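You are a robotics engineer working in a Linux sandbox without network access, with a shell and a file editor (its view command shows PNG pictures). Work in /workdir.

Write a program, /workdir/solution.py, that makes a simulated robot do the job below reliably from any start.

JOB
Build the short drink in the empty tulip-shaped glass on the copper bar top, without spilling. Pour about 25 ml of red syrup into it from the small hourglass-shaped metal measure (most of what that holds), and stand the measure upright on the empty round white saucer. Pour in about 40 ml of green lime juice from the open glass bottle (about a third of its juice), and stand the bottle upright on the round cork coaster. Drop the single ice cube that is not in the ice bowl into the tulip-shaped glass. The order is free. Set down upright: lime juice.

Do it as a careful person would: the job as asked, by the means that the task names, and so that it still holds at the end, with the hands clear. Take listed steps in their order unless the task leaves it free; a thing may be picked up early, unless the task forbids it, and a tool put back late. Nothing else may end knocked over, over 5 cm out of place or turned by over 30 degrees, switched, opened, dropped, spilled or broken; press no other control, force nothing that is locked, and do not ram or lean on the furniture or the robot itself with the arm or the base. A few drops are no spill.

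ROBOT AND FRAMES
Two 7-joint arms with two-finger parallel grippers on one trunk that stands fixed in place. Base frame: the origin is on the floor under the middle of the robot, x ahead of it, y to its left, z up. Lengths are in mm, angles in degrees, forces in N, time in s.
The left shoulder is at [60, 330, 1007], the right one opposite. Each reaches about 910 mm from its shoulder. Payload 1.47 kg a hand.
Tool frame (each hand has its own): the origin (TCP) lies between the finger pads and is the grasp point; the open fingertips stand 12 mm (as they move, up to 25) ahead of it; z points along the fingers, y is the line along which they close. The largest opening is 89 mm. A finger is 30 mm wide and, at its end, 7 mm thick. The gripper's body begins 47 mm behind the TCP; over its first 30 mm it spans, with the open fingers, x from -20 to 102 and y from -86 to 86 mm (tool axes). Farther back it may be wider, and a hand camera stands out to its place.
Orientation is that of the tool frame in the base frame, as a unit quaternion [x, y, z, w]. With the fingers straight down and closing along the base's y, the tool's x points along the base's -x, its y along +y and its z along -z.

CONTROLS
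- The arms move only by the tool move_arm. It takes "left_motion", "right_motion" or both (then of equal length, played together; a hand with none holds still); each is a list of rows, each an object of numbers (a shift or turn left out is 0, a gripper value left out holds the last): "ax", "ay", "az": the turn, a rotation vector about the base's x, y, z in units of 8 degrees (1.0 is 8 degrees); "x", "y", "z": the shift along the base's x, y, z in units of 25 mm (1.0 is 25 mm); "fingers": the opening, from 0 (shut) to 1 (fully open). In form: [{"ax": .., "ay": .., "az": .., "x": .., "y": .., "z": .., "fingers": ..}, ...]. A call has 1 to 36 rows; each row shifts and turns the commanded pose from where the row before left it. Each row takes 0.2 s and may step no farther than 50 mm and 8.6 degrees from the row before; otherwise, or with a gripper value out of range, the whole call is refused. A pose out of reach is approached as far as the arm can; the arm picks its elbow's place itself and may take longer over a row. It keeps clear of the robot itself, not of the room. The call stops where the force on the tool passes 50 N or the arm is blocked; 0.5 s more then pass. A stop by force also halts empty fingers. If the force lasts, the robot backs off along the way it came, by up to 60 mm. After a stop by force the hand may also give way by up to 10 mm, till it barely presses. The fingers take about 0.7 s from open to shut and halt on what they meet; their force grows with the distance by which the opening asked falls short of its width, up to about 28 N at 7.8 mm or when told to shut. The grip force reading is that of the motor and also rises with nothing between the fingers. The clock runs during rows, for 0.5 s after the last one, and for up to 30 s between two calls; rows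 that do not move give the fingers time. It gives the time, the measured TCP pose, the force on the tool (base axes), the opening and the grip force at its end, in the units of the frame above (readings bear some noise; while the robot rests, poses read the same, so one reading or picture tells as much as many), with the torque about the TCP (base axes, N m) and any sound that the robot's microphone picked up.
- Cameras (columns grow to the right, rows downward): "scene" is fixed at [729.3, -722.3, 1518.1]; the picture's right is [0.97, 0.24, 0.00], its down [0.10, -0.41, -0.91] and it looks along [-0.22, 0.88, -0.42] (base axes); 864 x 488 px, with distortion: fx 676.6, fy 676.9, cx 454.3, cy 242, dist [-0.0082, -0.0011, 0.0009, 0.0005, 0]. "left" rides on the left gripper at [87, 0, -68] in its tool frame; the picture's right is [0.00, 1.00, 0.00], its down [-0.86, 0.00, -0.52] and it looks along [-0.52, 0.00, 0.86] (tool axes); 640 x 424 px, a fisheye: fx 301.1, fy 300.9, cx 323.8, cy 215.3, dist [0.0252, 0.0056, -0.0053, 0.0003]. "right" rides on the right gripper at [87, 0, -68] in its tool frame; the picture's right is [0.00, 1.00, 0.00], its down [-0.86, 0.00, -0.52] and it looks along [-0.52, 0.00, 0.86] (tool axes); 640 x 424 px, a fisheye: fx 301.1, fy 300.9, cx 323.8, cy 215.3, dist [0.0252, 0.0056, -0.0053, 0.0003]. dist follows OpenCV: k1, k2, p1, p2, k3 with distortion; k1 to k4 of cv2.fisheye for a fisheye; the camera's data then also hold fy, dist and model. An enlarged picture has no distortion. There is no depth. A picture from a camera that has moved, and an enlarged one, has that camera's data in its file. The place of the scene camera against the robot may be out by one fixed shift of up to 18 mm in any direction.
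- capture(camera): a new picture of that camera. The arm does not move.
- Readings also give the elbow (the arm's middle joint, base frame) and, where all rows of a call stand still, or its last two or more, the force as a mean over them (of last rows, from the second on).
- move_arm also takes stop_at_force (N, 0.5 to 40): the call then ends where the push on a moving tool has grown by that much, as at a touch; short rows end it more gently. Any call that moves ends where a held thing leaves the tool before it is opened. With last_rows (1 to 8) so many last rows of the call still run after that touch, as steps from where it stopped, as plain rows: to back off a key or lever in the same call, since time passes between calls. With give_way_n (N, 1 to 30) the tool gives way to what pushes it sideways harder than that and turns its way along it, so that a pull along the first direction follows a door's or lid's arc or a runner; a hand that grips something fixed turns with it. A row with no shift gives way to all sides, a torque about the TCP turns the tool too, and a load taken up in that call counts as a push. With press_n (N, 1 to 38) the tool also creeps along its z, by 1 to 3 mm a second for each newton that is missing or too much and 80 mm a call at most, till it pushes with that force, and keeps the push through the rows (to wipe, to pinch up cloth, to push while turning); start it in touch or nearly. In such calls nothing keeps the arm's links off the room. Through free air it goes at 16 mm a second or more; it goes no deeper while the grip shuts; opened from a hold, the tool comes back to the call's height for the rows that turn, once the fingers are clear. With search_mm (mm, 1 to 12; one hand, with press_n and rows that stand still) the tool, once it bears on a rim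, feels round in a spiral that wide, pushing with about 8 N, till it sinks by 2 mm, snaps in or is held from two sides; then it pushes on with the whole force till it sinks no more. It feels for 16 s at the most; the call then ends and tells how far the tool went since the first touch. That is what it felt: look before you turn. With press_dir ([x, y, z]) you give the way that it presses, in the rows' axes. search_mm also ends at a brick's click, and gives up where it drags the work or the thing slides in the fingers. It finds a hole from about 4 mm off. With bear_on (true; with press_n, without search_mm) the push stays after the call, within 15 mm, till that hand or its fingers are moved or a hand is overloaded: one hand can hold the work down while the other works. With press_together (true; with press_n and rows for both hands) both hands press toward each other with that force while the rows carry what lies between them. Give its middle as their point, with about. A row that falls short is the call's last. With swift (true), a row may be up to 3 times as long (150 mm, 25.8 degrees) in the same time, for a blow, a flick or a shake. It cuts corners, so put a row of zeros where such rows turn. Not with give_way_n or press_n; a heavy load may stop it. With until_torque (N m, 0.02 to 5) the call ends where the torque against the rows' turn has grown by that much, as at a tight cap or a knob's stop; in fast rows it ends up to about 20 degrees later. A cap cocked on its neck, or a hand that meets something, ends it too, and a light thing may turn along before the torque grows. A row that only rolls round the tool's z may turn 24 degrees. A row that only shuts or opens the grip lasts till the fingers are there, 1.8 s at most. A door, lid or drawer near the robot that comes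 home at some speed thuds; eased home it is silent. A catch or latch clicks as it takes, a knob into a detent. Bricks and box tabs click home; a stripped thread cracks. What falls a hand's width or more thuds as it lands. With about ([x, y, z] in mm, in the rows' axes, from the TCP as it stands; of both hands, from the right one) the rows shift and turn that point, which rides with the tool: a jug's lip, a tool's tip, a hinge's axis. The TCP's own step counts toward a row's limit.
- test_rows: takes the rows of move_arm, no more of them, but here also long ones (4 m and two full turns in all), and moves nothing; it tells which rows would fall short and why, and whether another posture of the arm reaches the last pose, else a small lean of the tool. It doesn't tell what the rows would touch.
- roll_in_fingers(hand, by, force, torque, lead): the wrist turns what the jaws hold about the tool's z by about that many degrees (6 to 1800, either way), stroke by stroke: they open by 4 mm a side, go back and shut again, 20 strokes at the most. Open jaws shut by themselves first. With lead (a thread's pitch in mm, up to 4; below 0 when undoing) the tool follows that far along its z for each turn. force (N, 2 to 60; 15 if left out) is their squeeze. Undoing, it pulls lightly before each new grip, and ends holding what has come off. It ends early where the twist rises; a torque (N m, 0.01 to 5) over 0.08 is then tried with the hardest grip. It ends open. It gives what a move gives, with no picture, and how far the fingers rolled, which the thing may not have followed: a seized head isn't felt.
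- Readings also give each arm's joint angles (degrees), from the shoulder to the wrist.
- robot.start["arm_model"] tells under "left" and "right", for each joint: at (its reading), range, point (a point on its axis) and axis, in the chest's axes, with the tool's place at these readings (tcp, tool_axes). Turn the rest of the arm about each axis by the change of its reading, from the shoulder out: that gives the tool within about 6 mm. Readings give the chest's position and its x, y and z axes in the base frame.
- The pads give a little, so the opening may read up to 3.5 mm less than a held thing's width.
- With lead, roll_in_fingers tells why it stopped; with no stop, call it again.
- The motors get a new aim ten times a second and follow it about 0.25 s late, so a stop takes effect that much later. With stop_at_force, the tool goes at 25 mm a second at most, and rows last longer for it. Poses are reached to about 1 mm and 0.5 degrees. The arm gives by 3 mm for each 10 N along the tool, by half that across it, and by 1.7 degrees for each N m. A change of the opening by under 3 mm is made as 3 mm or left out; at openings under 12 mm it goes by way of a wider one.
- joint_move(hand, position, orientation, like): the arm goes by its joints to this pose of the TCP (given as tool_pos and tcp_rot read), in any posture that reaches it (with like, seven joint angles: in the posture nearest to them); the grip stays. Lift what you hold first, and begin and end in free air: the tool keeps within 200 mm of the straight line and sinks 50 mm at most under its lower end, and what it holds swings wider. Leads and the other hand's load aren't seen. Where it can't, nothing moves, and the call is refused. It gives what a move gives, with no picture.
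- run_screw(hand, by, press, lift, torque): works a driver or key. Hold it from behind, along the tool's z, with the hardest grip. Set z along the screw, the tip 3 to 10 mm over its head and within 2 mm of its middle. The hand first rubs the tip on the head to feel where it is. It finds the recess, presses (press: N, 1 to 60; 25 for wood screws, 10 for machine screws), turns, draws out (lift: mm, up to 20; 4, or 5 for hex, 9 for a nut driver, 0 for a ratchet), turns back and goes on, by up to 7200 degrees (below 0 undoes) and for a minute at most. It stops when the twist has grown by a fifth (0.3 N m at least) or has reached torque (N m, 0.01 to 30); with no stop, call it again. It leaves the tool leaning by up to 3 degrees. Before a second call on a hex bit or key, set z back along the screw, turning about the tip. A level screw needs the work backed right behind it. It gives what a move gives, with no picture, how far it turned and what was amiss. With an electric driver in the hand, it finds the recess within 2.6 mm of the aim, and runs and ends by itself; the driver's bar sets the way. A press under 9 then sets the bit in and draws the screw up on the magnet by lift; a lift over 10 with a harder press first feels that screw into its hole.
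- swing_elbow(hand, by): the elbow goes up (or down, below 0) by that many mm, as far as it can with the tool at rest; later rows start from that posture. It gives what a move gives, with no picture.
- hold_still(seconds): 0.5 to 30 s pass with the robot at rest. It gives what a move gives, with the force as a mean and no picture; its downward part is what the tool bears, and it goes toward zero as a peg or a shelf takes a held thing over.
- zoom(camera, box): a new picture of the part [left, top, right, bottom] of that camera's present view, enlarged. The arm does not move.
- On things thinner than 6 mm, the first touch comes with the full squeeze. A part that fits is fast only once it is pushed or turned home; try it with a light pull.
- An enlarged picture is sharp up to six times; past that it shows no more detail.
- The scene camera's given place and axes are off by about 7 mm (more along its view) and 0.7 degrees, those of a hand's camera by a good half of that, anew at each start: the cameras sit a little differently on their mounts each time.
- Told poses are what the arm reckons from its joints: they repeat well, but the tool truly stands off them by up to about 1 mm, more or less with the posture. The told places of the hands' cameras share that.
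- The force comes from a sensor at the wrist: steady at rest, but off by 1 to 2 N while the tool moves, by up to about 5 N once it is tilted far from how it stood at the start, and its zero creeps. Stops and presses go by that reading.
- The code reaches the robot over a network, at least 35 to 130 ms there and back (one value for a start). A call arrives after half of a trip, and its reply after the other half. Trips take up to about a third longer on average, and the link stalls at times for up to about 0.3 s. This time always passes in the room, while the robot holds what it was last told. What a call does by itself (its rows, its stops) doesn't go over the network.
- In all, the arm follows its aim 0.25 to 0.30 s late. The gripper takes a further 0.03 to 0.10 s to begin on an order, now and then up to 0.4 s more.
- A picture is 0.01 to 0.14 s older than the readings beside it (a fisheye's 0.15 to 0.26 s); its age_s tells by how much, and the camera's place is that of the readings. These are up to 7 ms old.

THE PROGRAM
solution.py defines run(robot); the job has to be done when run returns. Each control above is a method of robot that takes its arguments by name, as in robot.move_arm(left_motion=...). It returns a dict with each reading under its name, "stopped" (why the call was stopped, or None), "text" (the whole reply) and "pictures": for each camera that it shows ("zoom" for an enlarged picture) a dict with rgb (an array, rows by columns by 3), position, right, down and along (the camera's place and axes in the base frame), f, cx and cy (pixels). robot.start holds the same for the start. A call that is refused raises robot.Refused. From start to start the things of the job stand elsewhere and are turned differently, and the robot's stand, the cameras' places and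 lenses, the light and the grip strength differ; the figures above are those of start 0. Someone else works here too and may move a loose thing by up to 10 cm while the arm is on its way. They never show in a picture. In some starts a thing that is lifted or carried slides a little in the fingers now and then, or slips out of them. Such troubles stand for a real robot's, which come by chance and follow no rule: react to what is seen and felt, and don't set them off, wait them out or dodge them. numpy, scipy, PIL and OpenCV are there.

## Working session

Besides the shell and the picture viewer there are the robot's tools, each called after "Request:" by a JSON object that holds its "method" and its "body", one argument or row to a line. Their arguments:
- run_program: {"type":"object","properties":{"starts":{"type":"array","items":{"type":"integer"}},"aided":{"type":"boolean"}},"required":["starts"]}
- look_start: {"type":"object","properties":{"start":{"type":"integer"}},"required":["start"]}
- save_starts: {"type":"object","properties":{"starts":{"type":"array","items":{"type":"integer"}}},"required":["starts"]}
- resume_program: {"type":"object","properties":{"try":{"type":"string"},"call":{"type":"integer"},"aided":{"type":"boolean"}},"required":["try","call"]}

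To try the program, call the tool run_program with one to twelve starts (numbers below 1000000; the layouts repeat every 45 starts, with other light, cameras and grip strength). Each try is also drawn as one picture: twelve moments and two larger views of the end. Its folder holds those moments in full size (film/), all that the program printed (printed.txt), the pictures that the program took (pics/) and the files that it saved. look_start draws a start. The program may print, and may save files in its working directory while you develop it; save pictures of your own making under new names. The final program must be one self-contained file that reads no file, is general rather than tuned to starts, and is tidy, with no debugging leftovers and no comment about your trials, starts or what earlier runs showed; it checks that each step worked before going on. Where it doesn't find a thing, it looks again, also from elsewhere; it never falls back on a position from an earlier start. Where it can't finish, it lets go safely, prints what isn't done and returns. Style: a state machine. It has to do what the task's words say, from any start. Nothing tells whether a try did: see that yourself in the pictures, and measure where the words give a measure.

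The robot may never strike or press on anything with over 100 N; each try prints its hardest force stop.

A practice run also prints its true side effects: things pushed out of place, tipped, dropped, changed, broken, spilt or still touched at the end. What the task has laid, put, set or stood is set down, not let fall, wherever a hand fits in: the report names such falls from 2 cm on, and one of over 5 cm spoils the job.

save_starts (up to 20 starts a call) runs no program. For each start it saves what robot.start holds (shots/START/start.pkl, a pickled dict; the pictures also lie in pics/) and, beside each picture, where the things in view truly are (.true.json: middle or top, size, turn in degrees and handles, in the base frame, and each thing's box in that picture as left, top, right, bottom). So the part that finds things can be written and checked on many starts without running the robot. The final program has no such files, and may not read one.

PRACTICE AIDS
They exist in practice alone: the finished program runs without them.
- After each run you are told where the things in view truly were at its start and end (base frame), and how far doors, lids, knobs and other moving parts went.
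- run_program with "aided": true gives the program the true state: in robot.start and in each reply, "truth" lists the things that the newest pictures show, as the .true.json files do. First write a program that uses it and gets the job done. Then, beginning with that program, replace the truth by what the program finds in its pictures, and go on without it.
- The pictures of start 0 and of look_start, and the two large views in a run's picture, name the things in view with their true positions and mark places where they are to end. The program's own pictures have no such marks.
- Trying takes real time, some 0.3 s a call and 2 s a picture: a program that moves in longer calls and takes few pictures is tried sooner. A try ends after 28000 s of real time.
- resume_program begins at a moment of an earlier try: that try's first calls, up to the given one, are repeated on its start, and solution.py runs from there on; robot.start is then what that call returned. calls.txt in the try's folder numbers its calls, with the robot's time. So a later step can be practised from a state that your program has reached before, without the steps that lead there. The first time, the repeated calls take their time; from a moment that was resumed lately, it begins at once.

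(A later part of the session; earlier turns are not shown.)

```bash
cd /workdir && cat parts/a_head.py parts/b_things.py
```

```text
"""Builds a short drink: syrup from the measure, lime juice from the bottle, one ice cube.

The hand cameras survey the bar top, a sampling planner picks the arm, the grasp and the way
for each step, and the free hand watches the level in the glass while the other one pours.
Lengths are in mm, volumes in ml, angles in degrees (joint angles in radians).
"""
import heapq
import itertools
from contextlib import suppress
from dataclasses import dataclass, replace
from enum import Enum, auto
from functools import cached_property

import cv2
import numpy as np
from scipy import ndimage, optimize
from scipy.spatial import cKDTree
from scipy.spatial.distance import cdist
from scipy.spatial.transform import Rotation

HANDS = ("left", "right")
OTHER = dict(zip(HANDS, HANDS[::-1]))
TABLE = 940.0                       # height of the bar top
TABLE_FRONT = 310.0                 # nothing of the bar lies nearer to the robot
TALLEST = 265.0                     # nothing on the bar top is taller
STAND_HEIGHT = 6.0                  # of the coaster, and of the well of the saucer
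UP = np.array([0.0, 0.0, 1.0])
MAX_OPENING = 89.0


class Trouble(Exception):
    """A step did not work out."""


class NoWay(Trouble):
    """No free way was found for an arm."""


# ---------------------------------------------------------------- geometry

def unit(v):
    return v / np.linalg.norm(v, axis=-1, keepdims=True)


def heading(yaw, pitch=0.0):
    """Unit vectors with this compass direction that point `pitch` below the level."""
    a, p = np.broadcast_arrays(np.radians(yaw), np.radians(pitch))
    return np.stack([np.cos(a) * np.cos(p), np.sin(a) * np.cos(p), -np.sin(p)], -1)


def bearing(v):
    return np.degrees(np.arctan2(v[..., 1], v[..., 0]))


def wrap(angle):
    return (angle + 180.0) % 360.0 - 180.0


def tool_axes(yaw, pitch):
    """Tool orientation: fingers along the heading, closing level, camera on top."""
    z, x = heading(yaw, pitch), heading(yaw, np.asarray(pitch) - 90.0)
    return np.stack([x, np.cross(z, x), z], -1)


def turn(rotvec):
    """Rotation matrices of rotation vectors given in degrees."""
    rotvec = np.asarray(rotvec, float)
    flat = Rotation.from_rotvec(rotvec.reshape(-1, 3), degrees=True).as_matrix()
    return flat.reshape(rotvec.shape + (3,))


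def turn_between(start, end):
    """Rotation vectors (degrees, base axes) that take one orientation to the other."""
    m = end @ np.swapaxes(start, -1, -2)
    return Rotation.from_matrix(m.reshape(-1, 3, 3)).as_rotvec(degrees=True).reshape(m.shape[:-1])


def apply(matrix, v):
    return (matrix @ v[..., None])[..., 0]


def as_balls(centres, radii):
    """A list of balls (x, y, z, radius)."""
    return np.concatenate([centres, np.broadcast_to(radii, centres.shape[:-1])[..., None]], -1).reshape(-1, 4)


def on_table(xy, height=0.0):
    xy = np.asarray(xy, float)
    return np.concatenate([xy, (np.zeros(xy.shape[:-1]) + TABLE + height)[..., None]], -1)


# ---------------------------------------------------------------- the things of the job

@dataclass(frozen=True)
class Shape:
    """A thing that is round about its upright axis; profiles are (height, radius) pairs."""
    outside: tuple
    inside: tuple = ()
    clear: bool = False     # of clear glass, so that its foot is lost among other edges while it stands

    @property
    def height(self):
        return self.outside[-1][0]

    @property
    def radius(self):
        return max(r for _, r in self.outside)

    @property
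    def rim(self):
        return self.outside[-1][1]

    def radius_at(self, z):
        return np.interp(z, *np.transpose(self.outside))

    def bore_at(self, z):
        return np.interp(z, *np.transpose(self.inside))

    def _slices(self):
        edges = np.linspace(self.inside[0][0], self.height, 401)
        z = (edges[1:] + edges[:-1]) / 2
        return edges, z, self.bore_at(z), edges[1] - edges[0]

    def volume_at(self, level):
        edges, _, r, dz = self._slices()
        return np.interp(level, edges, np.r_[0, np.cumsum(np.pi * r * r * dz)]) / 1000

    def holds(self, tilt):
        """What stays inside at this tilt."""
        _, z, r, dz = self._slices()
        slope = np.tan(np.radians(np.clip(tilt, 0.01, 89.99)))
        dry = np.clip((self.inside[-1][1] - (self.height - z) / slope) / r, -1, 1)
        return float(np.sum(r * r * (np.arccos(dry) - dry * np.sqrt(1 - dry * dry))) * dz / 1000)

    def tilt_for(self, volume):
        """The tilt at which this much stays inside."""
        tilts = np.arange(90.0, -0.1, -0.25)
        return float(np.interp(volume, [self.holds(t) for t in tilts], tilts))

    def skin(self, spacing, around):
        """Points on the outside, from the middle of the foot, with the axis as z."""
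        z = np.linspace(0, self.height, int(np.ceil(self.height / spacing)) + 1)[:, None, None]
        rings = self.radius_at(z) * heading(np.arange(around) * 360.0 / around) + z * UP
        return np.r_[np.zeros((1, 3)), rings.reshape(-1, 3)]

    def ring(self, z):
        """Points round the outside at this height."""
        return self.radius_at(z) * heading(np.arange(0, 360, 45.0)) + z * UP

    def lines(self, eye, standing):
        """Points and directions of the lines that it shows to an eye: its rim, its foot and its two sides."""
        points, directions = [], []
        for z, radius in [self.outside[-1]] + ([] if self.clear and standing else [self.outside[0]]):
            angles = np.linspace(0, 360, int(2.5 * radius), endpoint=False)
            points.append(radius * heading(angles) + z * UP)
            directions.append(heading(angles + 90.0))
        z = np.arange(2.0, self.height - 1.0, 3.0)
        radius, slope = self.radius_at(z), self.radius_at(z + 0.5) - self.radius_at(z - 0.5)
        cosine = (radius + slope * (eye[2] - z)) / np.hypot(*eye[:2])
        z, radius, slope, cosine = (values[np.abs(cosine) < 0.9, None] for values in (z, radius, slope, cosine))
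        for side in (-1, 1):
            out = heading(bearing(eye) + side * np.degrees(np.arccos(cosine[:, 0])))
            points.append(radius * out + z * UP)
            directions.append(slope * out + UP)
        return np.concatenate(points), np.concatenate(directions)

    @cached_property
    def _distances(self):
        out, z = np.meshgrid(np.arange(200.0), np.arange(300.0), indexing="ij")
        free = (z > self.height) | (out > self.radius_at(z))
        cavity = (z > self.inside[0][0]) & (out < self.bore_at(z) - 0.5) if self.inside else False
        return [ndimage.distance_transform_edt(mask).astype(np.float32) for mask in (free, free | cavity)]

    def distance(self, foot, points, hollow=False):
        """How far points are from this thing, as a solid or as a vessel, with its foot at that place."""
        out = np.hypot(points[..., 0] - foot[0], points[..., 1] - foot[1])
        return self._distances[hollow][np.minimum(out + 0.5, 199).astype(np.int32),
                                       np.clip(points[..., 2] - foot[2] + 0.5, 0, 299).astype(np.int32)]


class Cube(Shape):
    """A cube, which counts as round where only the room that it takes matters."""

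    def lines(self, eye, standing):
        half, steps = self.height / 2, np.linspace(-0.8, 0.8, 12)[:, None]
        points, directions = [], []
        for a, b in itertools.combinations(np.r_[np.eye(3), -np.eye(3)], 2):
            if a @ b == 0 and max((eye - half * UP) @ a, (eye - half * UP) @ b) > half:
                points.append(half * (UP + a + b + steps * np.cross(a, b)))
                directions.append(np.tile(np.cross(a, b), (len(steps), 1)))
        return np.concatenate(points), np.concatenate(directions)


SHAPES = {
    "glass": Shape(((0, 23), (6, 24), (12, 30), (22, 34), (40, 31.5), (68, 25), (86, 27), (110, 35)),
                   ((9.5, 20), (14, 28), (22, 32), (40, 29.5), (68, 23), (86, 25), (110, 33.3)), clear=True),
    "measure": Shape(((0, 19.5), (31, 9), (34, 9), (88, 22)), ((35, 8.2), (88, 21.2))),
    "bottle": Shape(((0, 35.5), (79, 35.5), (148, 22.5), (155, 25), (169, 25)),
                    ((5, 33.3), (79, 33.3), (148, 20.3), (155, 22), (169, 22)), clear=True),
    "cube": Cube(((0, 17), (25, 17))),
    "coaster": Shape(((0, 50), (6, 50))),
    "saucer": Shape(((0, 35), (20, 75)), ((6, 31), (20, 72))),
}


@dataclass(frozen=True)
class Grip:
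    """A way to hold a thing. Pairs are ranges that the planner draws from."""
    lowest: tuple       # height on the thing of the lower edge of the pads
    pitch: tuple        # how far the fingers point below the level
    ahead: tuple        # how far the thing's axis lies ahead of the TCP
    opening: tuple      # of the fingers on their way in
    width: float        # of the thing between the pads
    cost: tuple         # of choosing it, at the least and at the most pitch
    suits: bool = True  # whether the thing's task can be done in this hold, or it can only be moved


@dataclass(frozen=True)
class Pour:
    """What is poured from a vessel, and how."""
    amount: float
    slack: float        # by which it may fall short
    most_tilt: float
    pause_tilt: float   # at which it is held while the drink is gauged
    sides: dict         # ways that it may be tipped, from the heading of the fingers, with their costs
    lip_path: tuple     # (tilt, how far the lip is then short of the middle of the glass) pairs


@dataclass(frozen=True)
class Task:
    """Where a thing is to go, and how it can be held."""
    stand: str
    stand_heights: tuple    # range for the height of its foot, over that of the stand, when it is let go
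    stand_slack: float      # how far from the middle of the stand it may be put
    sag: float              # room kept under it, in case it sinks in the fingers
    grips: tuple


POURS = {
    "measure": Pour(25.0, 6.0, 62.0, 0.0, {0.0: 0.0, -20.0: 0.7, 20.0: 0.7, -50.0: 5.0, 50.0: 5.0},
                    ((0, 0), (25, -3), (40, 0), (62, 8))),
    "bottle": Pour(40.0, 3.5, 94.0, 79.0, {-90.0: 0.0, 90.0: 0.0}, ((0, 10), (90, 10))),
}
TASKS = {
    "cube": Task("glass", (88.0, 112.0), 0.0, 0.0, (
        Grip((8, 8), (45, 90), (10, 14), (46, 64), 26.0, (0, 0)),)),
    "measure": Task("saucer", (6.0, 6.0), 4.0, 0.0, (
        Grip((18.5, 18.5), (17, 28), (5, 12), (40, 66), 27.0, (0, 2)),          # by the waist
        Grip((18.5, 18.5), (28, 40), (5, 12), (40, 66), 27.0, (2, 6)),          # steeper, where it may come to lean
        Grip((64, 66), (8, 70), (7, 13), (58, 72), 43.0, (12, 12)),             # by the rim
        Grip((66, 66), (60, 90), (6, 12), (58, 72), 43.0, (13, 13), False))),
    "bottle": Task("coaster", (6.0, 6.0), 8.0, 30.0, (
        Grip((38, 48), (9, 25), (4, 9), (89, 89), 71.0, (0, 0)),                # by the body
        Grip((132, 132), (0, 90), (4, 11), (66, 80), 50.0, (1, 1), False))),    # by the neck
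}
```

```bash
cd /workdir && cat parts/d_plan.py
```

```text
# ---------------------------------------------------------------- planning

LIP_GAP = 9.0           # room kept between the rim of the glass and what is above it
HOVER = 25.0            # height over the support at which carrying starts and ends
MOVE_COST, POUR_COST = 8.0, 2.0
SHARES = np.linspace(0, 1, 9)[:, None, None]


class Batch(dict):
    """Candidate plans: equally long arrays by name, with the posture "q" and the "cost" so far."""

    def __len__(self):
        return len(self["cost"])

    @classmethod
    def join(cls, batches):
        batches = [batch for batch in batches if len(batch)]
        if not batches:
            return cls(cost=np.zeros(0))
        return cls({name: np.concatenate([batch[name] for batch in batches]) for name in batches[0]})

    def take(self, index):
        return Batch({name: values[index] for name, values in self.items()})

    def best(self, count=1):
        return self.take(np.argsort(self["cost"])[:count])

    def draw(self, count, rng):
        """So many candidates drawn from these, the cheap ones more often."""
        weights = np.exp((self["cost"].min() - self["cost"]) / 1.5)
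        return self.take(rng.choice(len(self), count, p=weights / weights.sum()))


def pose_path(keys, counts):
    """Tool paths through key poses (place, orientation), with so many steps from each to the next."""
    places, rots = [], []
    for (p0, r0), (p1, r1), count in zip(keys, keys[1:], counts):
        s = np.linspace(0, 1, count + 1)[1:, None]
        places.append(p0[:, None] + s * (p1 - p0)[:, None])
        rots.append(turn(s * turn_between(r0, r1)[:, None]) @ r0[:, None])
    return np.concatenate(places, 1), np.concatenate(rots, 1)


def upright_pose(plans, foot, yaw):
    """The tool pose that has the held vessel upright with its foot there."""
    rot = tool_axes(yaw, plans["pitch"])
    return foot - apply(rot, plans["foot"]), rot


def held_points(plans, name, spacing=30.0):
    """Points on the held thing, and as far under it as it may sink, in the tool frame."""
    skin = SHAPES[name].skin(spacing, 8)
    return plans["foot"][:, None] + np.r_[skin, skin[:9] - TASKS[name].sag * UP] @ tool_axes(0.0, plans["pitch"])


def carry_keys(plans, name):
    """Key poses of a carry: the start, over the start, half way, over the end, the end."""
    feet, yaws = np.moveaxis(plans[name + "_feet"], 1, 0), plans[name + "_yaws"].T
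    return [upright_pose(plans, foot, yaw) for foot, yaw in zip(feet, yaws)]


def pour_poses(plans, vessel, glass, tilts):
    """Tool poses that tip the vessel about its lip, which stays as low over the glass as it can."""
    shape = SHAPES[vessel]
    upright = tool_axes(plans["pour_yaw"], plans["pitch"])
    toward = heading(plans["pour_yaw"] + plans["pour_side"])
    lip = plans["foot"] + apply(np.swapaxes(upright, 1, 2), shape.height * UP + shape.rim * toward)
    (hand, radii), skin = hand_balls(plans["width"]), held_points(plans, vessel, 14.0)
    points = np.concatenate([hand, skin], 1) - lip[:, None]
    radii = np.r_[radii, np.zeros(skin.shape[1])] + LIP_GAP
    grid = np.arange(0.0, 106.0, 7.0)

    def tipped(angles):
        return turn(np.asarray(angles)[:, None] * np.cross(UP, toward)[:, None]) @ upright[:, None]

    def short(angles):
        return np.interp(angles, *np.transpose(POURS[vessel].lip_path))[:, None] * toward[:, None]

    def least_height(angle):
        spots = points @ np.swapaxes(tipped([angle])[:, 0], 1, 2) - short([angle])
        beside = np.maximum(np.hypot(spots[..., 0], spots[..., 1]) - SHAPES["glass"].rim, 0)
        lift = np.where(beside < radii, np.sqrt(np.maximum(radii ** 2 - beside ** 2, 0)) - spots[..., 2], 0)
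        return np.maximum(lift.max(-1), -spots[:, hand.shape[1]:, 2].min(-1) - 30.0)

    over = np.maximum.accumulate([least_height(angle) for angle in grid[::-1]])[::-1].T
    weights = np.array([np.interp(tilts, grid, row) for row in np.eye(len(grid))])
    lips = glass + SHAPES["glass"].height * UP - short(tilts) + (over @ weights)[..., None] * UP
    rots = tipped(tilts)
    return lips - apply(rots, lip[:, None]), rots


class Planner:
    """Tries many ways to do a step with one arm and keeps those that get through."""

    def __init__(self, arm, room, effort=1.0, hint=None):
        self.arm, self.rng, self.room, self.effort, self.hint = arm, arm.rng, room, effort, hint

    def count(self, usual):
        return int(usual * self.effort)

    def choose(self, plans, name, drawn, scatter=0.0):
        """Records drawn choices; a third of the candidates stay near the choice of an earlier plan."""
        if self.hint is not None and name in self.hint:
            near = len(drawn) // 3
            noise = self.rng.normal(0, 1, drawn[:near].shape).T * np.linspace(0, 1, near)
            drawn[:near] = self.hint[name][0] + noise.T * scatter
        plans[name] = drawn
        return drawn

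    def postures(self, plans, place, rot, room, q=None):
        """Gives each candidate a free posture for its tool pose, near q if given; drops those without one."""
        near = np.linalg.norm(place - 247.0 * rot[:, :, 2] - self.arm.shoulder, axis=1) < 730.0
        plans = plans.take(near)
        if not len(plans):
            return plans
        seeds = None if q is None else np.tile(q, (len(plans), 1))
        plans["q"], found = self.arm.solve(place[near], rot[near], seeds)
        plans = plans.take(found)
        return plans.take(room.spare(self.arm, plans["q"], plans["opening"]) > 0)

    def trace(self, q, places, rots, opening, room, load):
        """The postures at the ends of tool paths, and the cost of each path: infinite if it is barred."""
        alive, q = np.arange(len(q)), q.copy()
        spare, strain = np.full(len(q), np.inf), np.zeros(len(q))
        for i in range(0, places.shape[1], 3):
            if not len(alive):
                break
            postures, effort = self.arm.follow(q[alive], places[alive, i:i + 3], rots[alive, i:i + 3])
            free = room.spare(self.arm, postures, opening[alive, None], None if load is None else load[alive, None])
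            q[alive], strain[alive] = postures[:, -1], np.maximum(strain[alive], effort)
            spare[alive] = np.minimum(spare[alive], free.min(1))
            alive = alive[(spare[alive] > 0) & (strain[alive] < 1)]
        cost = np.full(len(q), np.inf)
        cost[alive] = 3.0 * np.exp(-spare[alive] / 10.0) + 2.0 * strain[alive] ** 2
        return q, cost

    def along(self, plans, places, rots, opening, room, load=None, keep=None):
        """Moves the candidates along their tool paths; drops those that do not get through.

        With `keep`, so many of the best are tried again with the elbow a little off to either side.
        """
        q, cost = self.trace(plans["q"], places, rots, opening, room, load)
        kept = np.argsort(plans["cost"] + cost)[:np.isfinite(cost).sum()][:keep]
        if keep and len(kept):
            for by in (-3.0, 3.0):
                twin, again = self.trace(self.arm.swung(plans["q"][kept], by), places[kept], rots[kept], opening[kept],
                                         room, None if load is None else load[kept])
                drift = np.linalg.norm(twin - q[kept], axis=1)
                cost[kept] += np.where(np.isfinite(again), 3.0 * np.clip(drift - 0.1, 0, 0.6), 2.5)
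        return Batch(plans, q=q, cost=plans["cost"] + cost).take(kept)

    def hand_gaps(self, plans, name, opening, yaw, shifts):
        """The least room that the hand leaves a thing, whose foot is at the origin, over these shifts of the hand."""
        place, rot = upright_pose(plans, np.zeros(3), yaw)
        hand, radii = hand_balls(opening)
        spots = place[:, None] + hand @ np.swapaxes(rot, 1, 2)
        gaps = (SHAPES[name].distance(np.zeros(3), spots + shift[:, None], hollow=name == "glass") for shift in shifts)
        return np.min([(gap - radii).min(1) for gap in gaps], 0) - 3.0

    def hand_fits(self, place, rot, opening, room):
        """Which of these tool poses leave the hand room and are not plainly out of reach."""
        hand, radii = hand_balls(opening)
        fits = (room.distance(place[:, None] + hand @ np.swapaxes(rot, 1, 2)) - radii).min(1) > 4.0
        return fits & (np.linalg.norm(place - 247.0 * rot[:, :, 2] - self.arm.shoulder, axis=1) < 724.0)

    def grasps(self, name, for_task):
        """Ways to take hold of a thing and to lift it."""
        return Batch.join([self.grasps_with(name, grip) for grip in TASKS[name].grips if grip.suits or not for_task])

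    def grasps_with(self, name, grip):
        count, foot, room = self.count(8000), self.room.things[name], self.room.without(name)
        lowest, pitch, ahead, opening, slope = (self.rng.uniform(*span, count) for span in
                                                (grip.lowest, grip.pitch, grip.ahead, grip.opening, (0, 90)))
        up = tool_axes(0.0, pitch)[:, 2]
        height = lowest + np.minimum(15.0 / (up[:, 0] + 1e-6), (fingertip(grip.width) - ahead) / (1e-6 - up[:, 2]))
        yaw = bearing(foot - self.arm.shoulder) + self.rng.uniform(-1, 1, count) * (105.0 + 0.8 * pitch)
        if name == "cube":
            yaw = self.room.cube_yaw + 90.0 * np.round((yaw - self.room.cube_yaw) / 90.0)
            slope = np.maximum(slope, 50.0)
        plans = Batch(cost=(ahead - grip.ahead[0]) / 12.0 + np.interp(pitch, grip.pitch, grip.cost), pitch=pitch,
                      opening=opening, width=np.full(count, grip.width), grasp_yaw=yaw,
                      foot=ahead[:, None] * UP - height[:, None] * up,
                      way_in=-(70.0 + 0.3 * slope)[:, None] * heading(yaw, slope))
        gap = self.hand_gaps(plans, name, opening, yaw, SHARES * plans["way_in"])
        plans["cost"] += 1.5 * np.exp(-gap / 3.0)
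        plans = plans.take((gap > 0) & self.hand_fits(*upright_pose(plans, foot, yaw), opening, room))
        if not len(plans):
            return plans
        plans = plans.draw(min(self.count(2000), 10 * len(plans)), self.rng)
        plans = self.postures(plans, *upright_pose(plans, foot, plans["grasp_yaw"]), room)
        if not len(plans):
            return plans
        plans["grasp_q"] = plans["q"]
        place, rot = upright_pose(plans, foot, plans["grasp_yaw"])
        path = pose_path([(place, rot), (place + plans["way_in"], rot)], [6])
        plans = self.along(plans, *path, plans["opening"], room, keep=600)
        plans["ready_q"], plans["q"] = plans["q"], plans["grasp_q"]
        plans["cost"] += self.arm.cramp(plans["ready_q"])
        return self.lifts(plans.take(self.arm.cramp(plans["ready_q"]) < 2.0), name)

    def approaches(self, plans, name, q):
        """Checks a planned grasp, and the lift after it, from the posture that the arm really has."""
        place, rot = upright_pose(plans, self.room.things[name], plans["grasp_yaw"])
        path = pose_path([(place + plans["way_in"], rot), (place, rot)], [6])
        plans = Batch(plans, q=np.tile(q, (len(plans), 1)), cost=np.zeros(len(plans)))
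        return self.lifts(self.along(plans, *path, plans["opening"], self.room.without(name)), name)

    def lifts(self, plans, name):
        plans["at"], plans["yaw"] = np.tile(self.room.things[name] + HOVER * UP, (len(plans), 1)), plans["grasp_yaw"]
        place, rot = upright_pose(plans, plans["at"], plans["yaw"])
        return self.along(plans, place[:, None], rot[:, None], plans["width"], self.room.without(name))

    def carry(self, plans, step, name, end, end_yaw):
        """Adds a way to carry the thing upright: up, across and down to the foot place `end`."""
        count, start, start_yaw = len(plans), plans["at"], plans["yaw"]
        level = self.choose(plans, step + "_level", self.rng.choice([0.0, 135.0, 195.0, 230.0], count), 15.0)
        pulls = self.rng.choice([0.0, 0.0, 0.0, 30.0, 70.0, 140.0], (count, 2))
        pulls = self.choose(plans, step + "_pulls", pulls, 10.0)
        veers = self.choose(plans, step + "_veers", self.rng.normal(0, 25, (count, 2)), 8.0)
        ends = np.stack([start, end], 1)
        vias = ends + pulls[..., None] * heading(bearing(self.arm.shoulder - ends) + veers)
        vias[..., 2] = np.maximum(level + TABLE, ends[..., 2].max(1))[:, None]
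        plans[step + "_feet"] = np.stack([start, vias[:, 0], vias.mean(1), vias[:, 1], end], 1)
        plans[step + "_yaws"] = start_yaw[:, None] + (end_yaw - start_yaw)[:, None] * [0.0, 0.0, 0.5, 1.0, 1.0]
        plans["at"], plans["yaw"] = end, end_yaw
        plans["cost"] += np.abs(pulls).sum(1) / 500.0 + np.abs(end_yaw - start_yaw) / 200.0 + level / 1000.0
        return self.along(plans, *pose_path(carry_keys(plans, step), [6, 9, 9, 6]), plans["width"],
                          self.room.without(name), held_points(plans, name), keep=100)

    def pours(self, plans, name):
        """Adds ways to bring the held vessel to the glass, tip it and right it again."""
        if not len(plans):
            return plans
        count, glass = self.count(900), self.room.things["glass"]
        plans = plans.draw(count, self.rng)
        yaw = self.choose(plans, "pour_yaw", bearing(glass - self.arm.shoulder) + self.rng.uniform(-80, 80, count), 8.0)
        plans["pour_yaw"] = plans["yaw"] + wrap(yaw - plans["yaw"])
        sides = POURS[name].sides
        plans["cost"] += [sides[side] for side in self.choose(plans, "pour_side", self.rng.choice(list(sides), count))]
        place, rot = pour_poses(plans, name, glass, [0.0, POURS[name].most_tilt])
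        plans["pour_at"] = place[:, 0] + apply(rot[:, 0], plans["foot"])
        plans = plans.take(self.hand_fits(place[:, 1], rot[:, 1], plans["width"], self.room.without(name, "glass")))
        if not len(plans):
            return plans
        return self.tips(self.carry(plans, "pour", name, plans["pour_at"], plans["pour_yaw"]), name)

    def tips(self, plans, name):
        if not len(plans):
            return plans
        plans["pour_q"] = plans["q"]
        path = pour_poses(plans, name, self.room.things["glass"], np.linspace(0, POURS[name].most_tilt, 13)[1:])
        room = self.room.without(name, "glass")
        plans = self.along(plans, *path, plans["width"], room, held_points(plans, name), keep=100)
        plans["q"] = plans["pour_q"]
        return plans

    def set_downs(self, plans, name, spot=None):
        """Adds ways to carry the thing to its stand, or else to a spot, and to draw the hand back there."""
        if not len(plans):
            return plans
        count, task = self.count(1500), TASKS[name]
        plans = plans.draw(count, self.rng)
        middle = self.room.things[task.stand] if spot is None else spot
        outward = bearing(middle - self.arm.shoulder)
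        swing = self.rng.uniform(-1, 1, count) * self.rng.choice([12.0, 40.0, 110.0], count)
        yaw = plans["yaw"] + wrap(self.choose(plans, "stand_yaw", outward + swing, 6.0) - plans["yaw"])
        slope = np.clip(self.choose(plans, "out_slope", self.rng.uniform(0, 90, count), 8.0), 0, 90)
        short = self.choose(plans, "short", self.rng.choice([0.0, task.stand_slack], count)) * (spot is None)
        height = self.rng.uniform(*task.stand_heights, count) * (spot is None)
        plans["stand_yaw"], plans["stand_at"] = yaw, middle - short[:, None] * heading(outward) + height[:, None] * UP
        if name == "cube" and spot is None:
            plans["way_out"], plans["release"] = np.tile(60.0 * UP, (count, 1)), plans["width"] + 8.0
            way = height[:, None] * UP + SHARES * plans["way_out"]
            gap = self.hand_gaps(plans, task.stand, plans["release"], yaw, way)
            plans["cost"] += (height - task.stand_heights[0]) / 8.0
        else:
            plans["way_out"], plans["release"] = -(70.0 + 0.3 * slope)[:, None] * heading(yaw, slope), plans["opening"]
            gap = self.hand_gaps(plans, name, plans["release"], yaw, SHARES * plans["way_out"])
        plans["cost"] += short / 5.0 + 1.5 * np.exp(-gap / 3.0)
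        room = self.room.without(name, task.stand) if spot is None else self.room.without(name)
        fits = self.hand_fits(*upright_pose(plans, plans["stand_at"], yaw), plans["release"], room)
        plans = plans.take((gap > 0) & fits)
        if not len(plans):
            return plans
        over = plans["stand_at"].copy()
        top = middle[2] + SHAPES[task.stand].height * (spot is None)
        over[:, 2] = np.maximum(over[:, 2] + HOVER, top + max(task.sag + 6.0, 16.0))
        plans = self.carry(plans, "stand", name, over, plans["stand_yaw"])
        if not len(plans):
            return plans
        place, rot = upright_pose(plans, plans["stand_at"], plans["stand_yaw"])
        path = pose_path([(place + HOVER * UP, rot), (place, rot), (place + plans["way_out"], rot)], [2, 4])
        return self.along(plans, *path, plans["release"], room, keep=40)


def parking_spots(room, count):
    """Free spots on the bar top, well apart, where a thing can be stood for a while."""
    places = np.array(list(room.things.values()))
    low, high = places.min(0), places.max(0)
    grid = on_table(np.stack(np.meshgrid(np.arange(low[0], min(high[0], 790.0), 10.0),
                                         np.arange(low[1] - 40.0, high[1] + 40.0, 10.0)), -1).reshape(-1, 2))
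    fixed = room.without(*TASKS)
    free = np.min([fixed.distance(grid + height * UP) for height in (4.0, 18.0, 80.0)], 0)
    merit = np.minimum(fixed.distance(grid + 70.0 * UP), 105.0) - np.abs(grid[:, 0] - 560.0) / 10.0
    merit[free < 55.0] = -np.inf
    spots = []
    while len(spots) < count and np.isfinite(merit.max()):
        spots.append(grid[np.argmax(merit)])
        merit[np.linalg.norm(grid - spots[-1], axis=1) < 90.0] = -np.inf
    return spots


@dataclass
class Move:
    """One hold of a thing: taken up, perhaps poured from, and let go at its stand or at a spot."""
    name: str
    pours: bool
    spot: np.ndarray = None
    hand: str = None
    plan: Batch = None


def plan_moves(arms, room, parked, to_pour, to_stand, effort=1.0, budget=120):
    """The cheapest series of moves that does what is left (lazy best-first search); None if there is none.

    The pours keep their order and the cube comes last: only the red of the syrup shows the level well.
    """
    spots, known, order = parking_spots(room, 6), {}, itertools.count()

    def work_out(move, places):
        options = []
        for hand in HANDS:
            planner = Planner(arms[hand], replace(room, things=places, other=parked[OTHER[hand]]), effort)
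            key = (hand, move.name, move.pours, *(tuple(foot) for foot in places.values()))
            if key not in known:
                known[key] = planner.grasps(move.name, move.pours)
                known[key] = planner.pours(known[key], move.name) if move.pours else known[key]
            plans = planner.set_downs(known[key], move.name, move.spot)
            if len(plans):
                options.append((plans["cost"].min(), hand, plans.best()))
        cost, move.hand, move.plan = min(options, default=(None, None, None))
        return cost

    def estimate(paid, pours, stands):
        return paid + 1.5 * (MOVE_COST * len(stands) + POUR_COST * len(pours))

    for name in to_stand:
        alone = room.without(*(other for other in TASKS if other != name))
        if not any(len(Planner(arms[hand], alone, effort).grasps(name, False)) for hand in HANDS):
            return None
    queue = [(0.0, next(order), 0.0, [], room.things, list(to_pour), set(to_stand))]
    while queue and len(known) < budget:
        _, _, paid, moves, places, pours, stands = heapq.heappop(queue)
        if moves and moves[-1].plan is None:
            move = moves[-1]
            cost = work_out(move, places)
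            if cost is not None:
                places = {**places, move.name: move.plan["stand_at"][0]}
                pours = pours[move.pours:]
                stands = stands - {move.name} if move.spot is None else stands
                paid += cost + MOVE_COST - 4.0
                heapq.heappush(queue, (estimate(paid, pours, stands), next(order), paid, moves, places, pours, stands))
            continue
        if not stands:
            return moves
        for name in (name for name in TASKS if name in stands):
            held = sum(move.name == name for move in moves)
            others = [foot for other, foot in places.items() if other != name]
            free = [spot for spot in spots if held < 2 and np.linalg.norm(spot - others, axis=1).min() > 110.0]
            due, waits = name in pours[:1], name in pours[1:] or (name == "cube" and pours)
            options = [] if waits else [(0.0, Move(name, due))]
            for rank, spot in enumerate(free):
                options += [(MOVE_COST + rank + (not pour), Move(name, pour, spot)) for pour in {False, due}]
            for extra, move in options:
                heapq.heappush(queue, (estimate(paid, pours, stands) + extra, next(order), paid,
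                                       moves + [move], places, pours, stands))
    return None
```

```bash
cd /workdir && cat parts/e_rig.py parts/f_view.py
```

```text
# ---------------------------------------------------------------- moving the robot

PLUMB = np.radians(8.0)     # joint moves do not stop where the upper arm is more upright than this
CAMERA_AT = np.array([87.0, 0.0, -68.0])
CAMERA_DIP = 31.0       # the hand camera looks this much below the fingers
CAMERA_AXES = np.array([[0.0, 1.0, 0.0], [-0.857, 0.0, -0.515], [-0.515, 0.0, 0.857]])    # right, down, along


@dataclass(frozen=True)
class Pace:
    """Limits of a move; a degree of turn counts for `lever` mm."""
    speed: float
    acceleration: float
    lever: float


BRISK, STEADY = Pace(200.0, 600.0, 6.0), Pace(130.0, 150.0, 5.0)
CAREFUL, GENTLE, BRIMFUL = Pace(70.0, 250.0, 4.0), Pace(30.0, 40.0, 4.0), Pace(30.0, 12.0, 5.0)


def joint_route(arm, room, start, goal, opening, barred):
    """Postures that lead from start to goal by free, straight joint moves, wide of the barred ones."""
    ends = room.spare(arm, np.array([start, goal]), opening)
    least = min(ends.min() - 1.0, 0.0)

    def price(a, b, steps=24):
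        a, b = np.broadcast_arrays(a, b)
        postures = a[:, None] + np.linspace(0, 1, steps)[:, None] * (b - a)[:, None]
        spare = room.spare(arm, postures, opening)
        for q in barred:
            wide = 0.8 * min(np.linalg.norm(q - start), np.linalg.norm(q - goal), 0.7)
            spare[np.linalg.norm(postures - q, axis=-1) < wide] = -np.inf
        length = np.linalg.norm((b - a) * [1.5, 1.5, 1.0, 1.0, 0.5, 0.6, 0.3], axis=1)
        tightness = np.exp(-np.maximum(spare, -50.0) / 15.0).mean(1)
        return np.where(spare.min(1) > least, length * (1 + 6.0 * tightness) + 0.1, np.inf)

    for spread in (0.3, 0.5, 0.8):
        share = arm.rng.choice([0.0, 0.25, 0.5, 0.75, 1.0], (500, 1))
        vias = start + share * (goal - start) + arm.rng.normal(0, spread, (500, 7)) * arm.rng.uniform(0.2, 1, (500, 1))
        vias = np.clip(vias, arm.low + 0.15, arm.high - 0.15)
        vias = np.r_[[start, goal], vias[(room.spare(arm, vias, opening) > 20.0) & (arm.cramp(vias) < 0.5)][:200]]
        out, home = price(start, vias), price(vias, goal)
        out[0] = home[1] = 0.0
        apart = np.linalg.norm(vias[:, None] - vias, axis=-1)
        first, last = np.unravel_index(np.argsort((out[:, None] + apart + home).ravel())[:300], apart.shape)
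        total = out[first] + np.where(first == last, 0.0, price(vias[first], vias[last])) + home[last]
        for i in np.argsort(total)[:10]:
            route = np.array([start, vias[first[i]], vias[last[i]], goal])
            if np.isfinite(total[i]) and np.isfinite(price(route[:-1], route[1:], 160)).all():
                return route
    return None


class Rig:
    """The robot with its latest readings, and moves that are smooth and checked."""

    ROW_TIME, MOST_ROWS = 0.2, 36
    JOINT_STEP = np.radians([30.0, 30.0, 30.0, 30.0, 40.0, 40.0, 60.0])

    def __init__(self, robot):
        self.robot, self.state, self.rng = robot, dict(robot.start), np.random.default_rng(0)
        chest = np.array(robot.start["chest position"])
        self.arms = {hand: Arm(robot.start["arm_model"][hand], chest, self.rng) for hand in HANDS}

    def call(self, control, **arguments):
        try:
            reply = getattr(self.robot, control)(**arguments)
        except self.robot.Refused as refusal:
            raise Trouble(f"{control} was refused: {refusal}")
        self.state.update(reply)
        return reply

    def pose(self, hand):
        return np.array(self.state[f"{hand}_tool_pos"]), Rotation.from_quat(self.state[f"{hand}_tcp_rot"]).as_matrix()

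    def joints(self, hand):
        return np.radians(self.state[f"{hand}_joint angles"])

    def opening(self, hand):
        return self.state[f"{hand}_grip_width"]

    def outline(self, hand):
        return self.arms[hand].outline(self.joints(hand))

    def balls(self, hand):
        """Balls (x, y, z, radius) that cover the arm and its hand as they are now."""
        centres, radii, _, _ = self.arms[hand].body(self.joints(hand), self.opening(hand))
        place, rot = self.pose(hand)
        centres[len(Arm.LINKS):] = place + hand_balls(self.opening(hand))[0] @ rot.T
        return np.c_[centres, radii + 2.0]

    def wait(self, seconds):
        self.call("hold_still", seconds=seconds)

    def play(self, hand, places, rots, **options):
        """One row to each of these tool poses; tells why the call stopped, if it did."""
        place, rot = self.pose(hand)
        shifts = np.diff(np.r_[[place], places], axis=0) / 25.0
        turns = turn_between(np.r_[[rot], rots[:-1]], rots) / 8.0
        rows = [dict(zip(("x", "y", "z", "ax", "ay", "az"), row)) for row in np.c_[shifts, turns].tolist()]
        return self.call("move_arm", **{f"{hand}_motion": rows}, **options)["stopped"]

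    def glide(self, hand, places, rots, pace):
        """Moves through these tool poses, easing in at the start and out at the end."""
        place, rot = self.pose(hand)
        places, rots = np.r_[[place], places], np.r_[[rot], rots]
        shifts, turns = np.diff(places, axis=0), turn_between(rots[:-1], rots[1:])
        marks = np.r_[0, np.cumsum(np.sqrt((shifts ** 2 + (pace.lever * turns) ** 2).sum(1)) + 1e-6)]
        if marks[-1] < 2.0:
            return
        parts = int(marks[-1] * 1.5 / pace.speed / (self.ROW_TIME * self.MOST_ROWS)) + 1
        length = marks[-1] / parts
        seconds = max(1.5 * length / pace.speed, np.sqrt(6.0 * length / pace.acceleration))
        s = np.linspace(0, 1, int(np.clip(np.ceil(seconds / self.ROW_TIME), 1, self.MOST_ROWS)) + 1)[1:]
        for part in range(parts):
            at = np.interp((part + s * s * (3 - 2 * s)) * length, marks, np.arange(len(marks)))
            leg = np.minimum(at.astype(int), len(shifts) - 1)
            share = (at - leg)[:, None]
            path = places[leg] + share * shifts[leg], turn(share * turns[leg]) @ rots[leg]
            stopped = self.play(hand, *path)
            place, rot = self.pose(hand)
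            short, askew = np.linalg.norm(place - path[0][-1]), np.linalg.norm(turn_between(rot, path[1][-1]))
            if stopped or short > 5.0 or askew > 3.0:
                raise Trouble(f"the {hand} arm did not get through: {stopped or 'out of reach'}")

    def shift(self, hand, by, pace):
        place, rot = self.pose(hand)
        self.glide(hand, [place + by], [rot], pace)

    def lower(self, hand, place, rot):
        """Lowers the tool toward this pose, or a little past it, till what it holds bears on something."""
        for _ in range(12):
            start = self.pose(hand)[0][2] - place[2]
            heights = np.arange(start - 1.5, -8.0, -1.5)[:self.MOST_ROWS, None]
            if not len(heights):
                break
            touched = self.play(hand, place + heights * UP, np.tile(rot, (len(heights), 1, 1)), stop_at_force=3.0)
            end = self.pose(hand)[0][2] - place[2]
            if touched and min(end, start - end) < 3.0:     # an early touch counts once it is felt twice
                return
        raise Trouble("nothing bears the thing that is set down")

    def fingers(self, hand, *openings):
        """Takes the fingers through these openings, one to a row."""
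        rows = [{"fingers": float(np.clip(opening / MAX_OPENING, 0, 1))} for opening in openings]
        self.call("move_arm", **{f"{hand}_motion": rows})

    def travel(self, hand, goal, room):
        """Takes the empty hand to a posture, by short joint moves along a free route."""
        arm, barred = self.arms[hand], []
        if np.abs(goal - self.joints(hand)).max() < 0.01:
            return
        for _ in range(6):
            route = joint_route(arm, room, self.joints(hand), goal, self.opening(hand), barred)
            if route is None:
                break
            stops = []
            for a, b in zip(route, route[1:]):
                steps = int(np.ceil(np.abs((b - a) / self.JOINT_STEP).max()))
                between = np.linspace(a, b, steps + 1)[1:-1]
                stops += [*between[np.abs(between[:, 1]) > PLUMB], b][:steps]
            for q in stops:
                off = self.joint_step(hand, q)
                if off > 45.0 and not (np.isfinite(off) and q is stops[-1]):
                    barred.append((q + self.joints(hand)) / 2 if q is stops[-1] else q)
                    break
            else:
                return
        raise NoWay(f"no free way for the {hand} arm")

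    def joint_step(self, hand, q):
        """One joint move; tells how far the arm ends from the posture that was asked for."""
        arm = self.arms[hand]
        points, _, place, rot = arm.forward(q)
        try:
            stopped = self.call("joint_move", hand=hand, position=place.tolist(), like=np.degrees(q).tolist(),
                                orientation=Rotation.from_matrix(rot).as_quat().tolist())["stopped"]
        except Trouble:
            return np.inf
        if stopped:
            raise Trouble(f"the {hand} arm was stopped: {stopped}")
        reached = self.joints(hand)
        return max(np.linalg.norm(arm.forward(reached)[0] - points, axis=1).max(), 60.0 * np.abs(reached - q).max())


def camera_postures(arm, room, q, eyes, gaze_yaw, gaze_pitch, roll, cost):
    """Free postures, the best first, that put the hand's camera at one of these places and directions."""
    rot = turn(roll[:, None] * heading(gaze_yaw, gaze_pitch)) @ tool_axes(gaze_yaw, gaze_pitch - CAMERA_DIP)
    place = eyes - rot @ CAMERA_AT
    plans, planner = Batch(cost=cost, eye=eyes, opening=np.full(len(cost), MAX_OPENING)), Planner(arm, room)
    plans = Batch.join([planner.postures(plans, place, rot, room, near) for near in (None, q)])
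    if len(plans):
        plans = plans.take((arm.cramp(plans["q"]) < 0.5) & (plans["q"][:, 5] > np.radians(20.0)))
    if len(plans):
        play = np.minimum(plans["q"] - arm.low, arm.high - plans["q"]).min(1)
        spare = room.spare(arm, plans["q"], MAX_OPENING)
        travel = np.linalg.norm(plans["q"] - q, axis=1)
        plans["cost"] += travel + np.exp((0.2 - play) / 0.15) + 3.0 * np.exp(-spare / 20.0)
    return plans.best(5)
# ---------------------------------------------------------------- pictures

GRAIN = 1.2                             # pixels to a mm, at the most, at which outlines are sought
CUBE_SHARE = 0.12                       # of the top of the drink that a floating cube covers at least
MENISCUS = 1.5                          # the drink stands this much higher at the wall of the glass


class View:
    """A picture with the place and lens of its camera, and the parts of it that the robot hides."""

    def __init__(self, picture, camera, balls):
        self.camera, self.rgb = camera, picture["rgb"]
        self.told = np.array(picture["position"]), np.array([picture[axis] for axis in ("right", "down", "along")])
        self.position, self.axes = self.told
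        self.focal = np.array([picture["f"], picture.get("fy", picture["f"])])
        self.centre = np.array([picture["cx"], picture["cy"]])
        self.fisheye = picture.get("model") == "fisheye"
        self.dist = np.array(picture.get("dist", np.zeros(5)), float)
        self.balls = balls

    @property
    def logs(self):
        return cv2.LUT(self.rgb, np.log(np.arange(12.0, 268.0, dtype=np.float32)))

    def mount(self, error):
        """Corrects the told pose by a turn (degrees) and a shift, both in the camera's own axes."""
        position, axes = self.told
        self.position, self.axes = position + error[3:] @ axes, turn(error[:3]).T @ axes
        return self

    def project(self, points):
        local = (points - self.position) @ self.axes.T
        off = np.maximum(np.hypot(local[..., 0], local[..., 1]), 1e-9)
        if self.fisheye:
            angle = np.minimum(np.arctan2(off, local[..., 2]), 1.5)
            reach = angle * np.polyval(np.r_[self.dist[3::-1], 1.0], angle * angle)
        else:
            slope = np.minimum(off / np.maximum(local[..., 2], 1e-9), 2.0)
            reach = slope * np.polyval(np.r_[self.dist[1::-1], 1.0], slope * slope)
        return local[..., :2] * (reach / off)[..., None] * self.focal + self.centre

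    def rays(self, pixels):
        """Directions of pixels in the camera's own axes."""
        flat = (pixels - self.centre) / self.focal
        angle = reach = np.maximum(np.linalg.norm(flat, axis=-1, keepdims=True), 1e-9)
        for _ in range(5 * self.fisheye):
            angle = reach / np.polyval(np.r_[self.dist[3::-1], 1.0], angle * angle)
        angle = angle if self.fisheye else np.arctan(reach)
        return np.concatenate([flat * np.sin(angle) / reach, np.cos(angle)], -1)

    def on_plane(self, rays, height=0.0):
        rays = rays @ self.axes
        return self.position + rays * (TABLE + height - self.position[2]) / rays[..., 2:]

    @cached_property
    def clear(self):
        """1 where the picture shows the room, 0 where one of the balls or the edge of the lens hides it."""
        (rows, columns), balls = self.rgb.shape[:2], self.balls
        rays = self.rays(np.stack(np.meshgrid(np.arange(0.5, columns, 2), np.arange(0.5, rows, 2)), -1))
        local = (balls[:, :3] - self.position) @ self.axes.T
        away = np.linalg.norm(local, axis=1)
        outside = away > balls[:, 3] + 5.0
        limits = np.sqrt(1 - (balls[outside, 3] / away[outside]) ** 2)
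        clear = (rays @ unit(local[outside]).T < limits).all(-1) & (rays[..., 2] > np.cos(np.radians(58.0)))
        if self.camera in HANDS:
            clear &= rays[..., 1] < 0.6 * rays[..., 2]      # the body of the gripper
        return cv2.resize(clear.astype(np.uint8), (columns, rows))

    def shows(self, points):
        return self.sample(self.clear, points) > 0

    def sample(self, image, points):
        """Values of an image of this view at points in the room; 0 outside of it."""
        pixels = self.project(points).astype(np.float32)
        return cv2.remap(image, pixels.reshape(len(pixels), -1, 2), None, cv2.INTER_LINEAR).reshape(
            points.shape[:-1] + image.shape[2:])


def blur(image, sigma):
    return cv2.GaussianBlur(image, (0, 0), sigma)


def edge_field(logs):
    """Edges as vectors at twice the angle of their normal, nearly 1 long where they stand out."""
    logs = blur(logs, 0.6)
    across, along = cv2.Sobel(logs, -1, 0, 1, scale=0.125), cv2.Sobel(logs, -1, 1, 0, scale=0.125)
    parts = across ** 2 - along ** 2, 2 * across * along, across ** 2 + along ** 2
    tensor = blur(np.stack([part.mean(-1) for part in parts], -1), 0.8)
    return tensor[..., :2] / (tensor[..., 2] + 0.7 * blur(tensor[..., 2], 3.5) + 0.016 ** 2)[..., None]


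def plane_grid(low, high, cell):
    """Points on the bar top; x grows with the row and y with the column."""
    return on_table(np.stack(np.meshgrid(*(np.arange(a, b, cell) for a, b in zip(low, high)), indexing="ij"), -1))


def mount_errors(views):
    """How each hand camera sits off its told pose, from the pattern of the bar top seen from many places."""
    cell, half, reach = 1.5, 16, 10
    grid = plane_grid((TABLE_FRONT, -650.0), (1050.0, 650.0), cell)
    margin = half + reach
    rows, columns = np.mgrid[margin:grid.shape[0] - margin:20, margin:grid.shape[1] - margin:20].reshape(2, -1)
    errors, sizes = np.zeros((2, 6)), np.array([0.4, 0.4, 0.4, 4.0, 4.0, 4.0])
    for _ in range(2):
        patterns, merits, sightings = [], [], []
        for view in views:
            view.mount(errors[HANDS.index(view.camera)])
            grey = view.sample(view.logs.mean(-1), grid)
            pattern = blur(grey, 1.0) - blur(grey, 4.0)
            patterns.append(pattern / np.sqrt(blur(pattern ** 2, 5.0) + 1e-5))
            whole = ndimage.minimum_filter(view.shows(grid) & (np.abs(pattern) < 0.12), 2 * half + 1)
            merits.append(whole[rows, columns] * unit(view.position - grid[rows, columns])[:, 2])
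        for row, column, merit in zip(rows, columns, np.transpose(merits)):
            first, *others = np.argsort(-merit)[:max((merit > 0.55).sum(), 1)]
            patch = patterns[first][row - half:row + half + 1, column - half:column + half + 1]
            for other in others:
                window = patterns[other][row - margin:row + margin + 1, column - margin:column + margin + 1]
                match, shift = peak(cv2.matchTemplate(window, patch, cv2.TM_CCOEFF_NORMED))
                if match > 0.55:
                    spot = grid[row, column]
                    sightings += [(first, spot), (other, spot + np.r_[cell * (shift - reach), 0.0])]
        if len(sightings) < 60:
            raise Trouble("the bar top shows too little pattern")
        index, spots = (np.array(part) for part in zip(*sightings))
        rays = {i: (spots[index == i] - view.position) @ view.axes.T for i, view in enumerate(views)}

        def misfit(x):
            for i, view in enumerate(views):
                spots[index == i] = view.mount(x.reshape(2, 6)[HANDS.index(view.camera)]).on_plane(rays[i])
            return np.r_[(spots[::2] - spots[1::2])[:, :2].ravel(), (x.reshape(2, 6) / sizes).ravel()]

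        for scale in (3.0, 0.7):
            fit = optimize.least_squares(misfit, errors.ravel(), loss="cauchy", f_scale=scale)
            errors = fit.x.reshape(2, 6)
    return dict(zip(HANDS, errors))


def peak(scores):
    """The highest score and its place, to a fraction of a cell."""
    index = np.array(np.unravel_index(np.argmax(scores), scores.shape))
    top, place = scores[tuple(index)], index.astype(float)
    for axis, step in enumerate(np.eye(scores.ndim, dtype=int)):
        if 0 < index[axis] < scores.shape[axis] - 1:
            before, after = scores[tuple(index - step)], scores[tuple(index + step)]
            place[axis] += (after - before) / (4 * top - 2 * before - 2 * after + 1e-9)
    return float(top), place


def outline_match(view, name, feet, rots):
    """How well a picture shows the lines of a thing in each of these nearby poses, and what share is in sight."""
    foot, rot = feet[len(feet) // 2], rots[len(rots) // 2]
    points, directions = SHAPES[name].lines((view.position - foot) @ rot, standing=foot[2] < TABLE + 20.0)
    spots = foot + points @ rot.T
    run = view.project(spots + 0.1 * directions @ rot.T) - view.project(spots)
    twice = 2 * np.arctan2(-run[:, 1], run[:, 0])
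    shrink = min(1.0, GRAIN * np.linalg.norm(spots.mean(0) - view.position) / view.focal[0])
    edges = cv2.resize(edge_field(cv2.resize(view.logs, None, fx=shrink, fy=shrink, interpolation=cv2.INTER_AREA)),
                       view.clear.shape[::-1])
    seen = view.shows(spots[None])[0]
    if not seen.any():
        return np.zeros(len(feet)), 0.0
    found = view.sample(edges, feet[:, None] + points[seen] @ np.swapaxes(rots, 1, 2))
    return (found[..., 0] * np.cos(twice[seen]) + found[..., 1] * np.sin(twice[seen])).mean(1), seen.mean()


def fit_pose(views, name, pose_of, spans):
    """The parameters, within these (reach, step) spans, of the pose that the pictures show best, and its match."""
    axes = [step * np.arange(-round(reach / step), round(reach / step) + 1) for reach, step in spans]
    grid = np.stack(np.meshgrid(*axes, indexing="ij"), -1)
    matches, shares = zip(*(outline_match(view, name, *pose_of(grid.reshape(-1, len(spans)))) for view in views))
    match, index = peak((np.dot(shares, matches) / max(sum(shares), 0.3)).reshape(grid.shape[:-1]))
    return grid.reshape(-1, len(spans))[0] + index * [step for _, step in spans], match


def fit_standing(views, name, foot, yaw=0.0, reach=9.0, yaw_reach=12.0):
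    """The foot and the turn of a thing that stands near this place, and how well the pictures show it there."""
    def pose_of(x):
        return foot + x * [1.0, 1.0, 0.0], turn((yaw + x[:, 2:]) * UP)

    x, match = fit_pose(views, name, pose_of, [(reach, 1.0), (reach, 1.0), (yaw_reach * (name == "cube"), 3.0)])
    return foot + x * [1.0, 1.0, 0.0], yaw + x[2], match


def confirm(view, name, foot, yaw=0.0, slack=8.0):
    """The foot and the turn of a thing as the picture shows it; Trouble if it is not in line with this place."""
    fitted, yaw, match = fit_standing([view], name, foot, yaw, reach=18.0, yaw_reach=18.0)
    aside = np.linalg.norm(np.cross(fitted - foot, unit(foot - view.position)))
    if match < (0.25 if SHAPES[name].clear else 0.16) or aside > slack:
        raise Trouble(f"the {name} is not seen where it was")
    return fitted, yaw


def fit_sunk(view, name, foot):
    """How far a vessel that is held upright hangs under this place of its foot; 0 unless the picture shows it."""
    middle, aside = 15.0, np.cross(UP, heading(bearing(foot - view.position)))

    def pose_of(x):
        return foot - (middle + x[:, :1]) * UP + x[:, 1:] * aside, np.tile(np.eye(3), (len(x), 1, 1))

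    x, match = fit_pose([view], name, pose_of, [(24.0, 1.5), (6.0, 1.5)])
    return middle + x[0] if match > 0.2 else 0.0


class Gauge:
    """Reads the level of the drink off the far wall of the glass, in pictures that are all taken from one place."""

    HEIGHTS = np.arange(8.0, 56.0, 0.1)
    DEPTH = np.array([1.0, -3.0, 1.0])      # weights of log colours: the drink is redder and darker than the copper

    def __init__(self, view, glass):
        shape, heights = SHAPES["glass"], self.HEIGHTS[:, None, None]
        arc = heading(bearing(glass - view.position) + np.linspace(-60.0, 60.0, 61))
        self.glass, self.wall = glass, glass + heights * UP + shape.bore_at(np.maximum(heights, 17.0)) * arc
        rays = view.position - self.wall
        at_rim = np.linalg.norm((self.wall - glass + rays * (shape.height - heights) / rays[..., 2:])[..., :2], axis=-1)
        self.in_sight = (at_rim < shape.rim - 2.0) | (at_rim > shape.rim + 12.0)     # not hidden by the near rim
        self.first, self.level = self.colours(view), 0.0

    def find_level(self, last):
        """Seeks the top of the drink in the first picture; of several edges, the one nearest to its last level."""
        depth = self.first @ self.DEPTH
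        edges = self.HEIGHTS[25:-25][np.percentile(depth[:-50] - depth[50:], 40, axis=1) > 0.2]
        if len(edges):
            self.level = self.edge(depth, edges[np.argmin(np.abs(edges - MENISCUS - last))], 3.5) - MENISCUS

    def colours(self, view):
        return view.sample(blur(view.logs, 1.2), self.wall)

    def edge(self, values, near, reach):
        """The height, near this one, at which values on the wall fall most steeply."""
        slopes = np.maximum(ndimage.gaussian_filter1d(values, 5.0, axis=0, order=1), -0.06)
        rise = (slopes * self.in_sight).sum(1)
        return self.HEIGHTS[np.argmin(np.where(np.abs(self.HEIGHTS - near) < reach, rise, np.inf))]

    def follow(self, view):
        """Raises the level to the top of the band that has changed in colour since the first picture."""
        confirm(view, "glass", self.glass)
        change = self.colours(view) - self.first
        change -= np.median(change[-100:][self.in_sight[-100:]], 0)     # the camera sets its exposure anew
        change = np.maximum(np.abs(change).max(-1), np.abs(change @ self.DEPTH) / 2.0)
        votes = (np.minimum(change / 0.1 - 1, 1) * self.in_sight).mean(1) * (self.HEIGHTS > self.level + MENISCUS)
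        if np.cumsum(votes).max() > 3.0:
            self.level = max(self.edge(change, self.HEIGHTS[np.argmax(np.cumsum(votes))], 1.5) - MENISCUS, self.level)


def drink_top(view, glass, level):
    """The log colours of the top of the drink."""
    radii = 24.0 * np.sqrt(np.linspace(0, 1, 12))[:, None, None]
    points = glass + level * UP + radii * heading(np.arange(0, 360, 10.0))
    return view.sample(blur(view.logs, 1.0), points).reshape(-1, 3)


def cube_share(top):
    """How much of the top of the drink is pale, as it is where an ice cube floats."""
    return np.mean(top[:, 1] > np.percentile(top[:, 1], 20) + 0.5)
```

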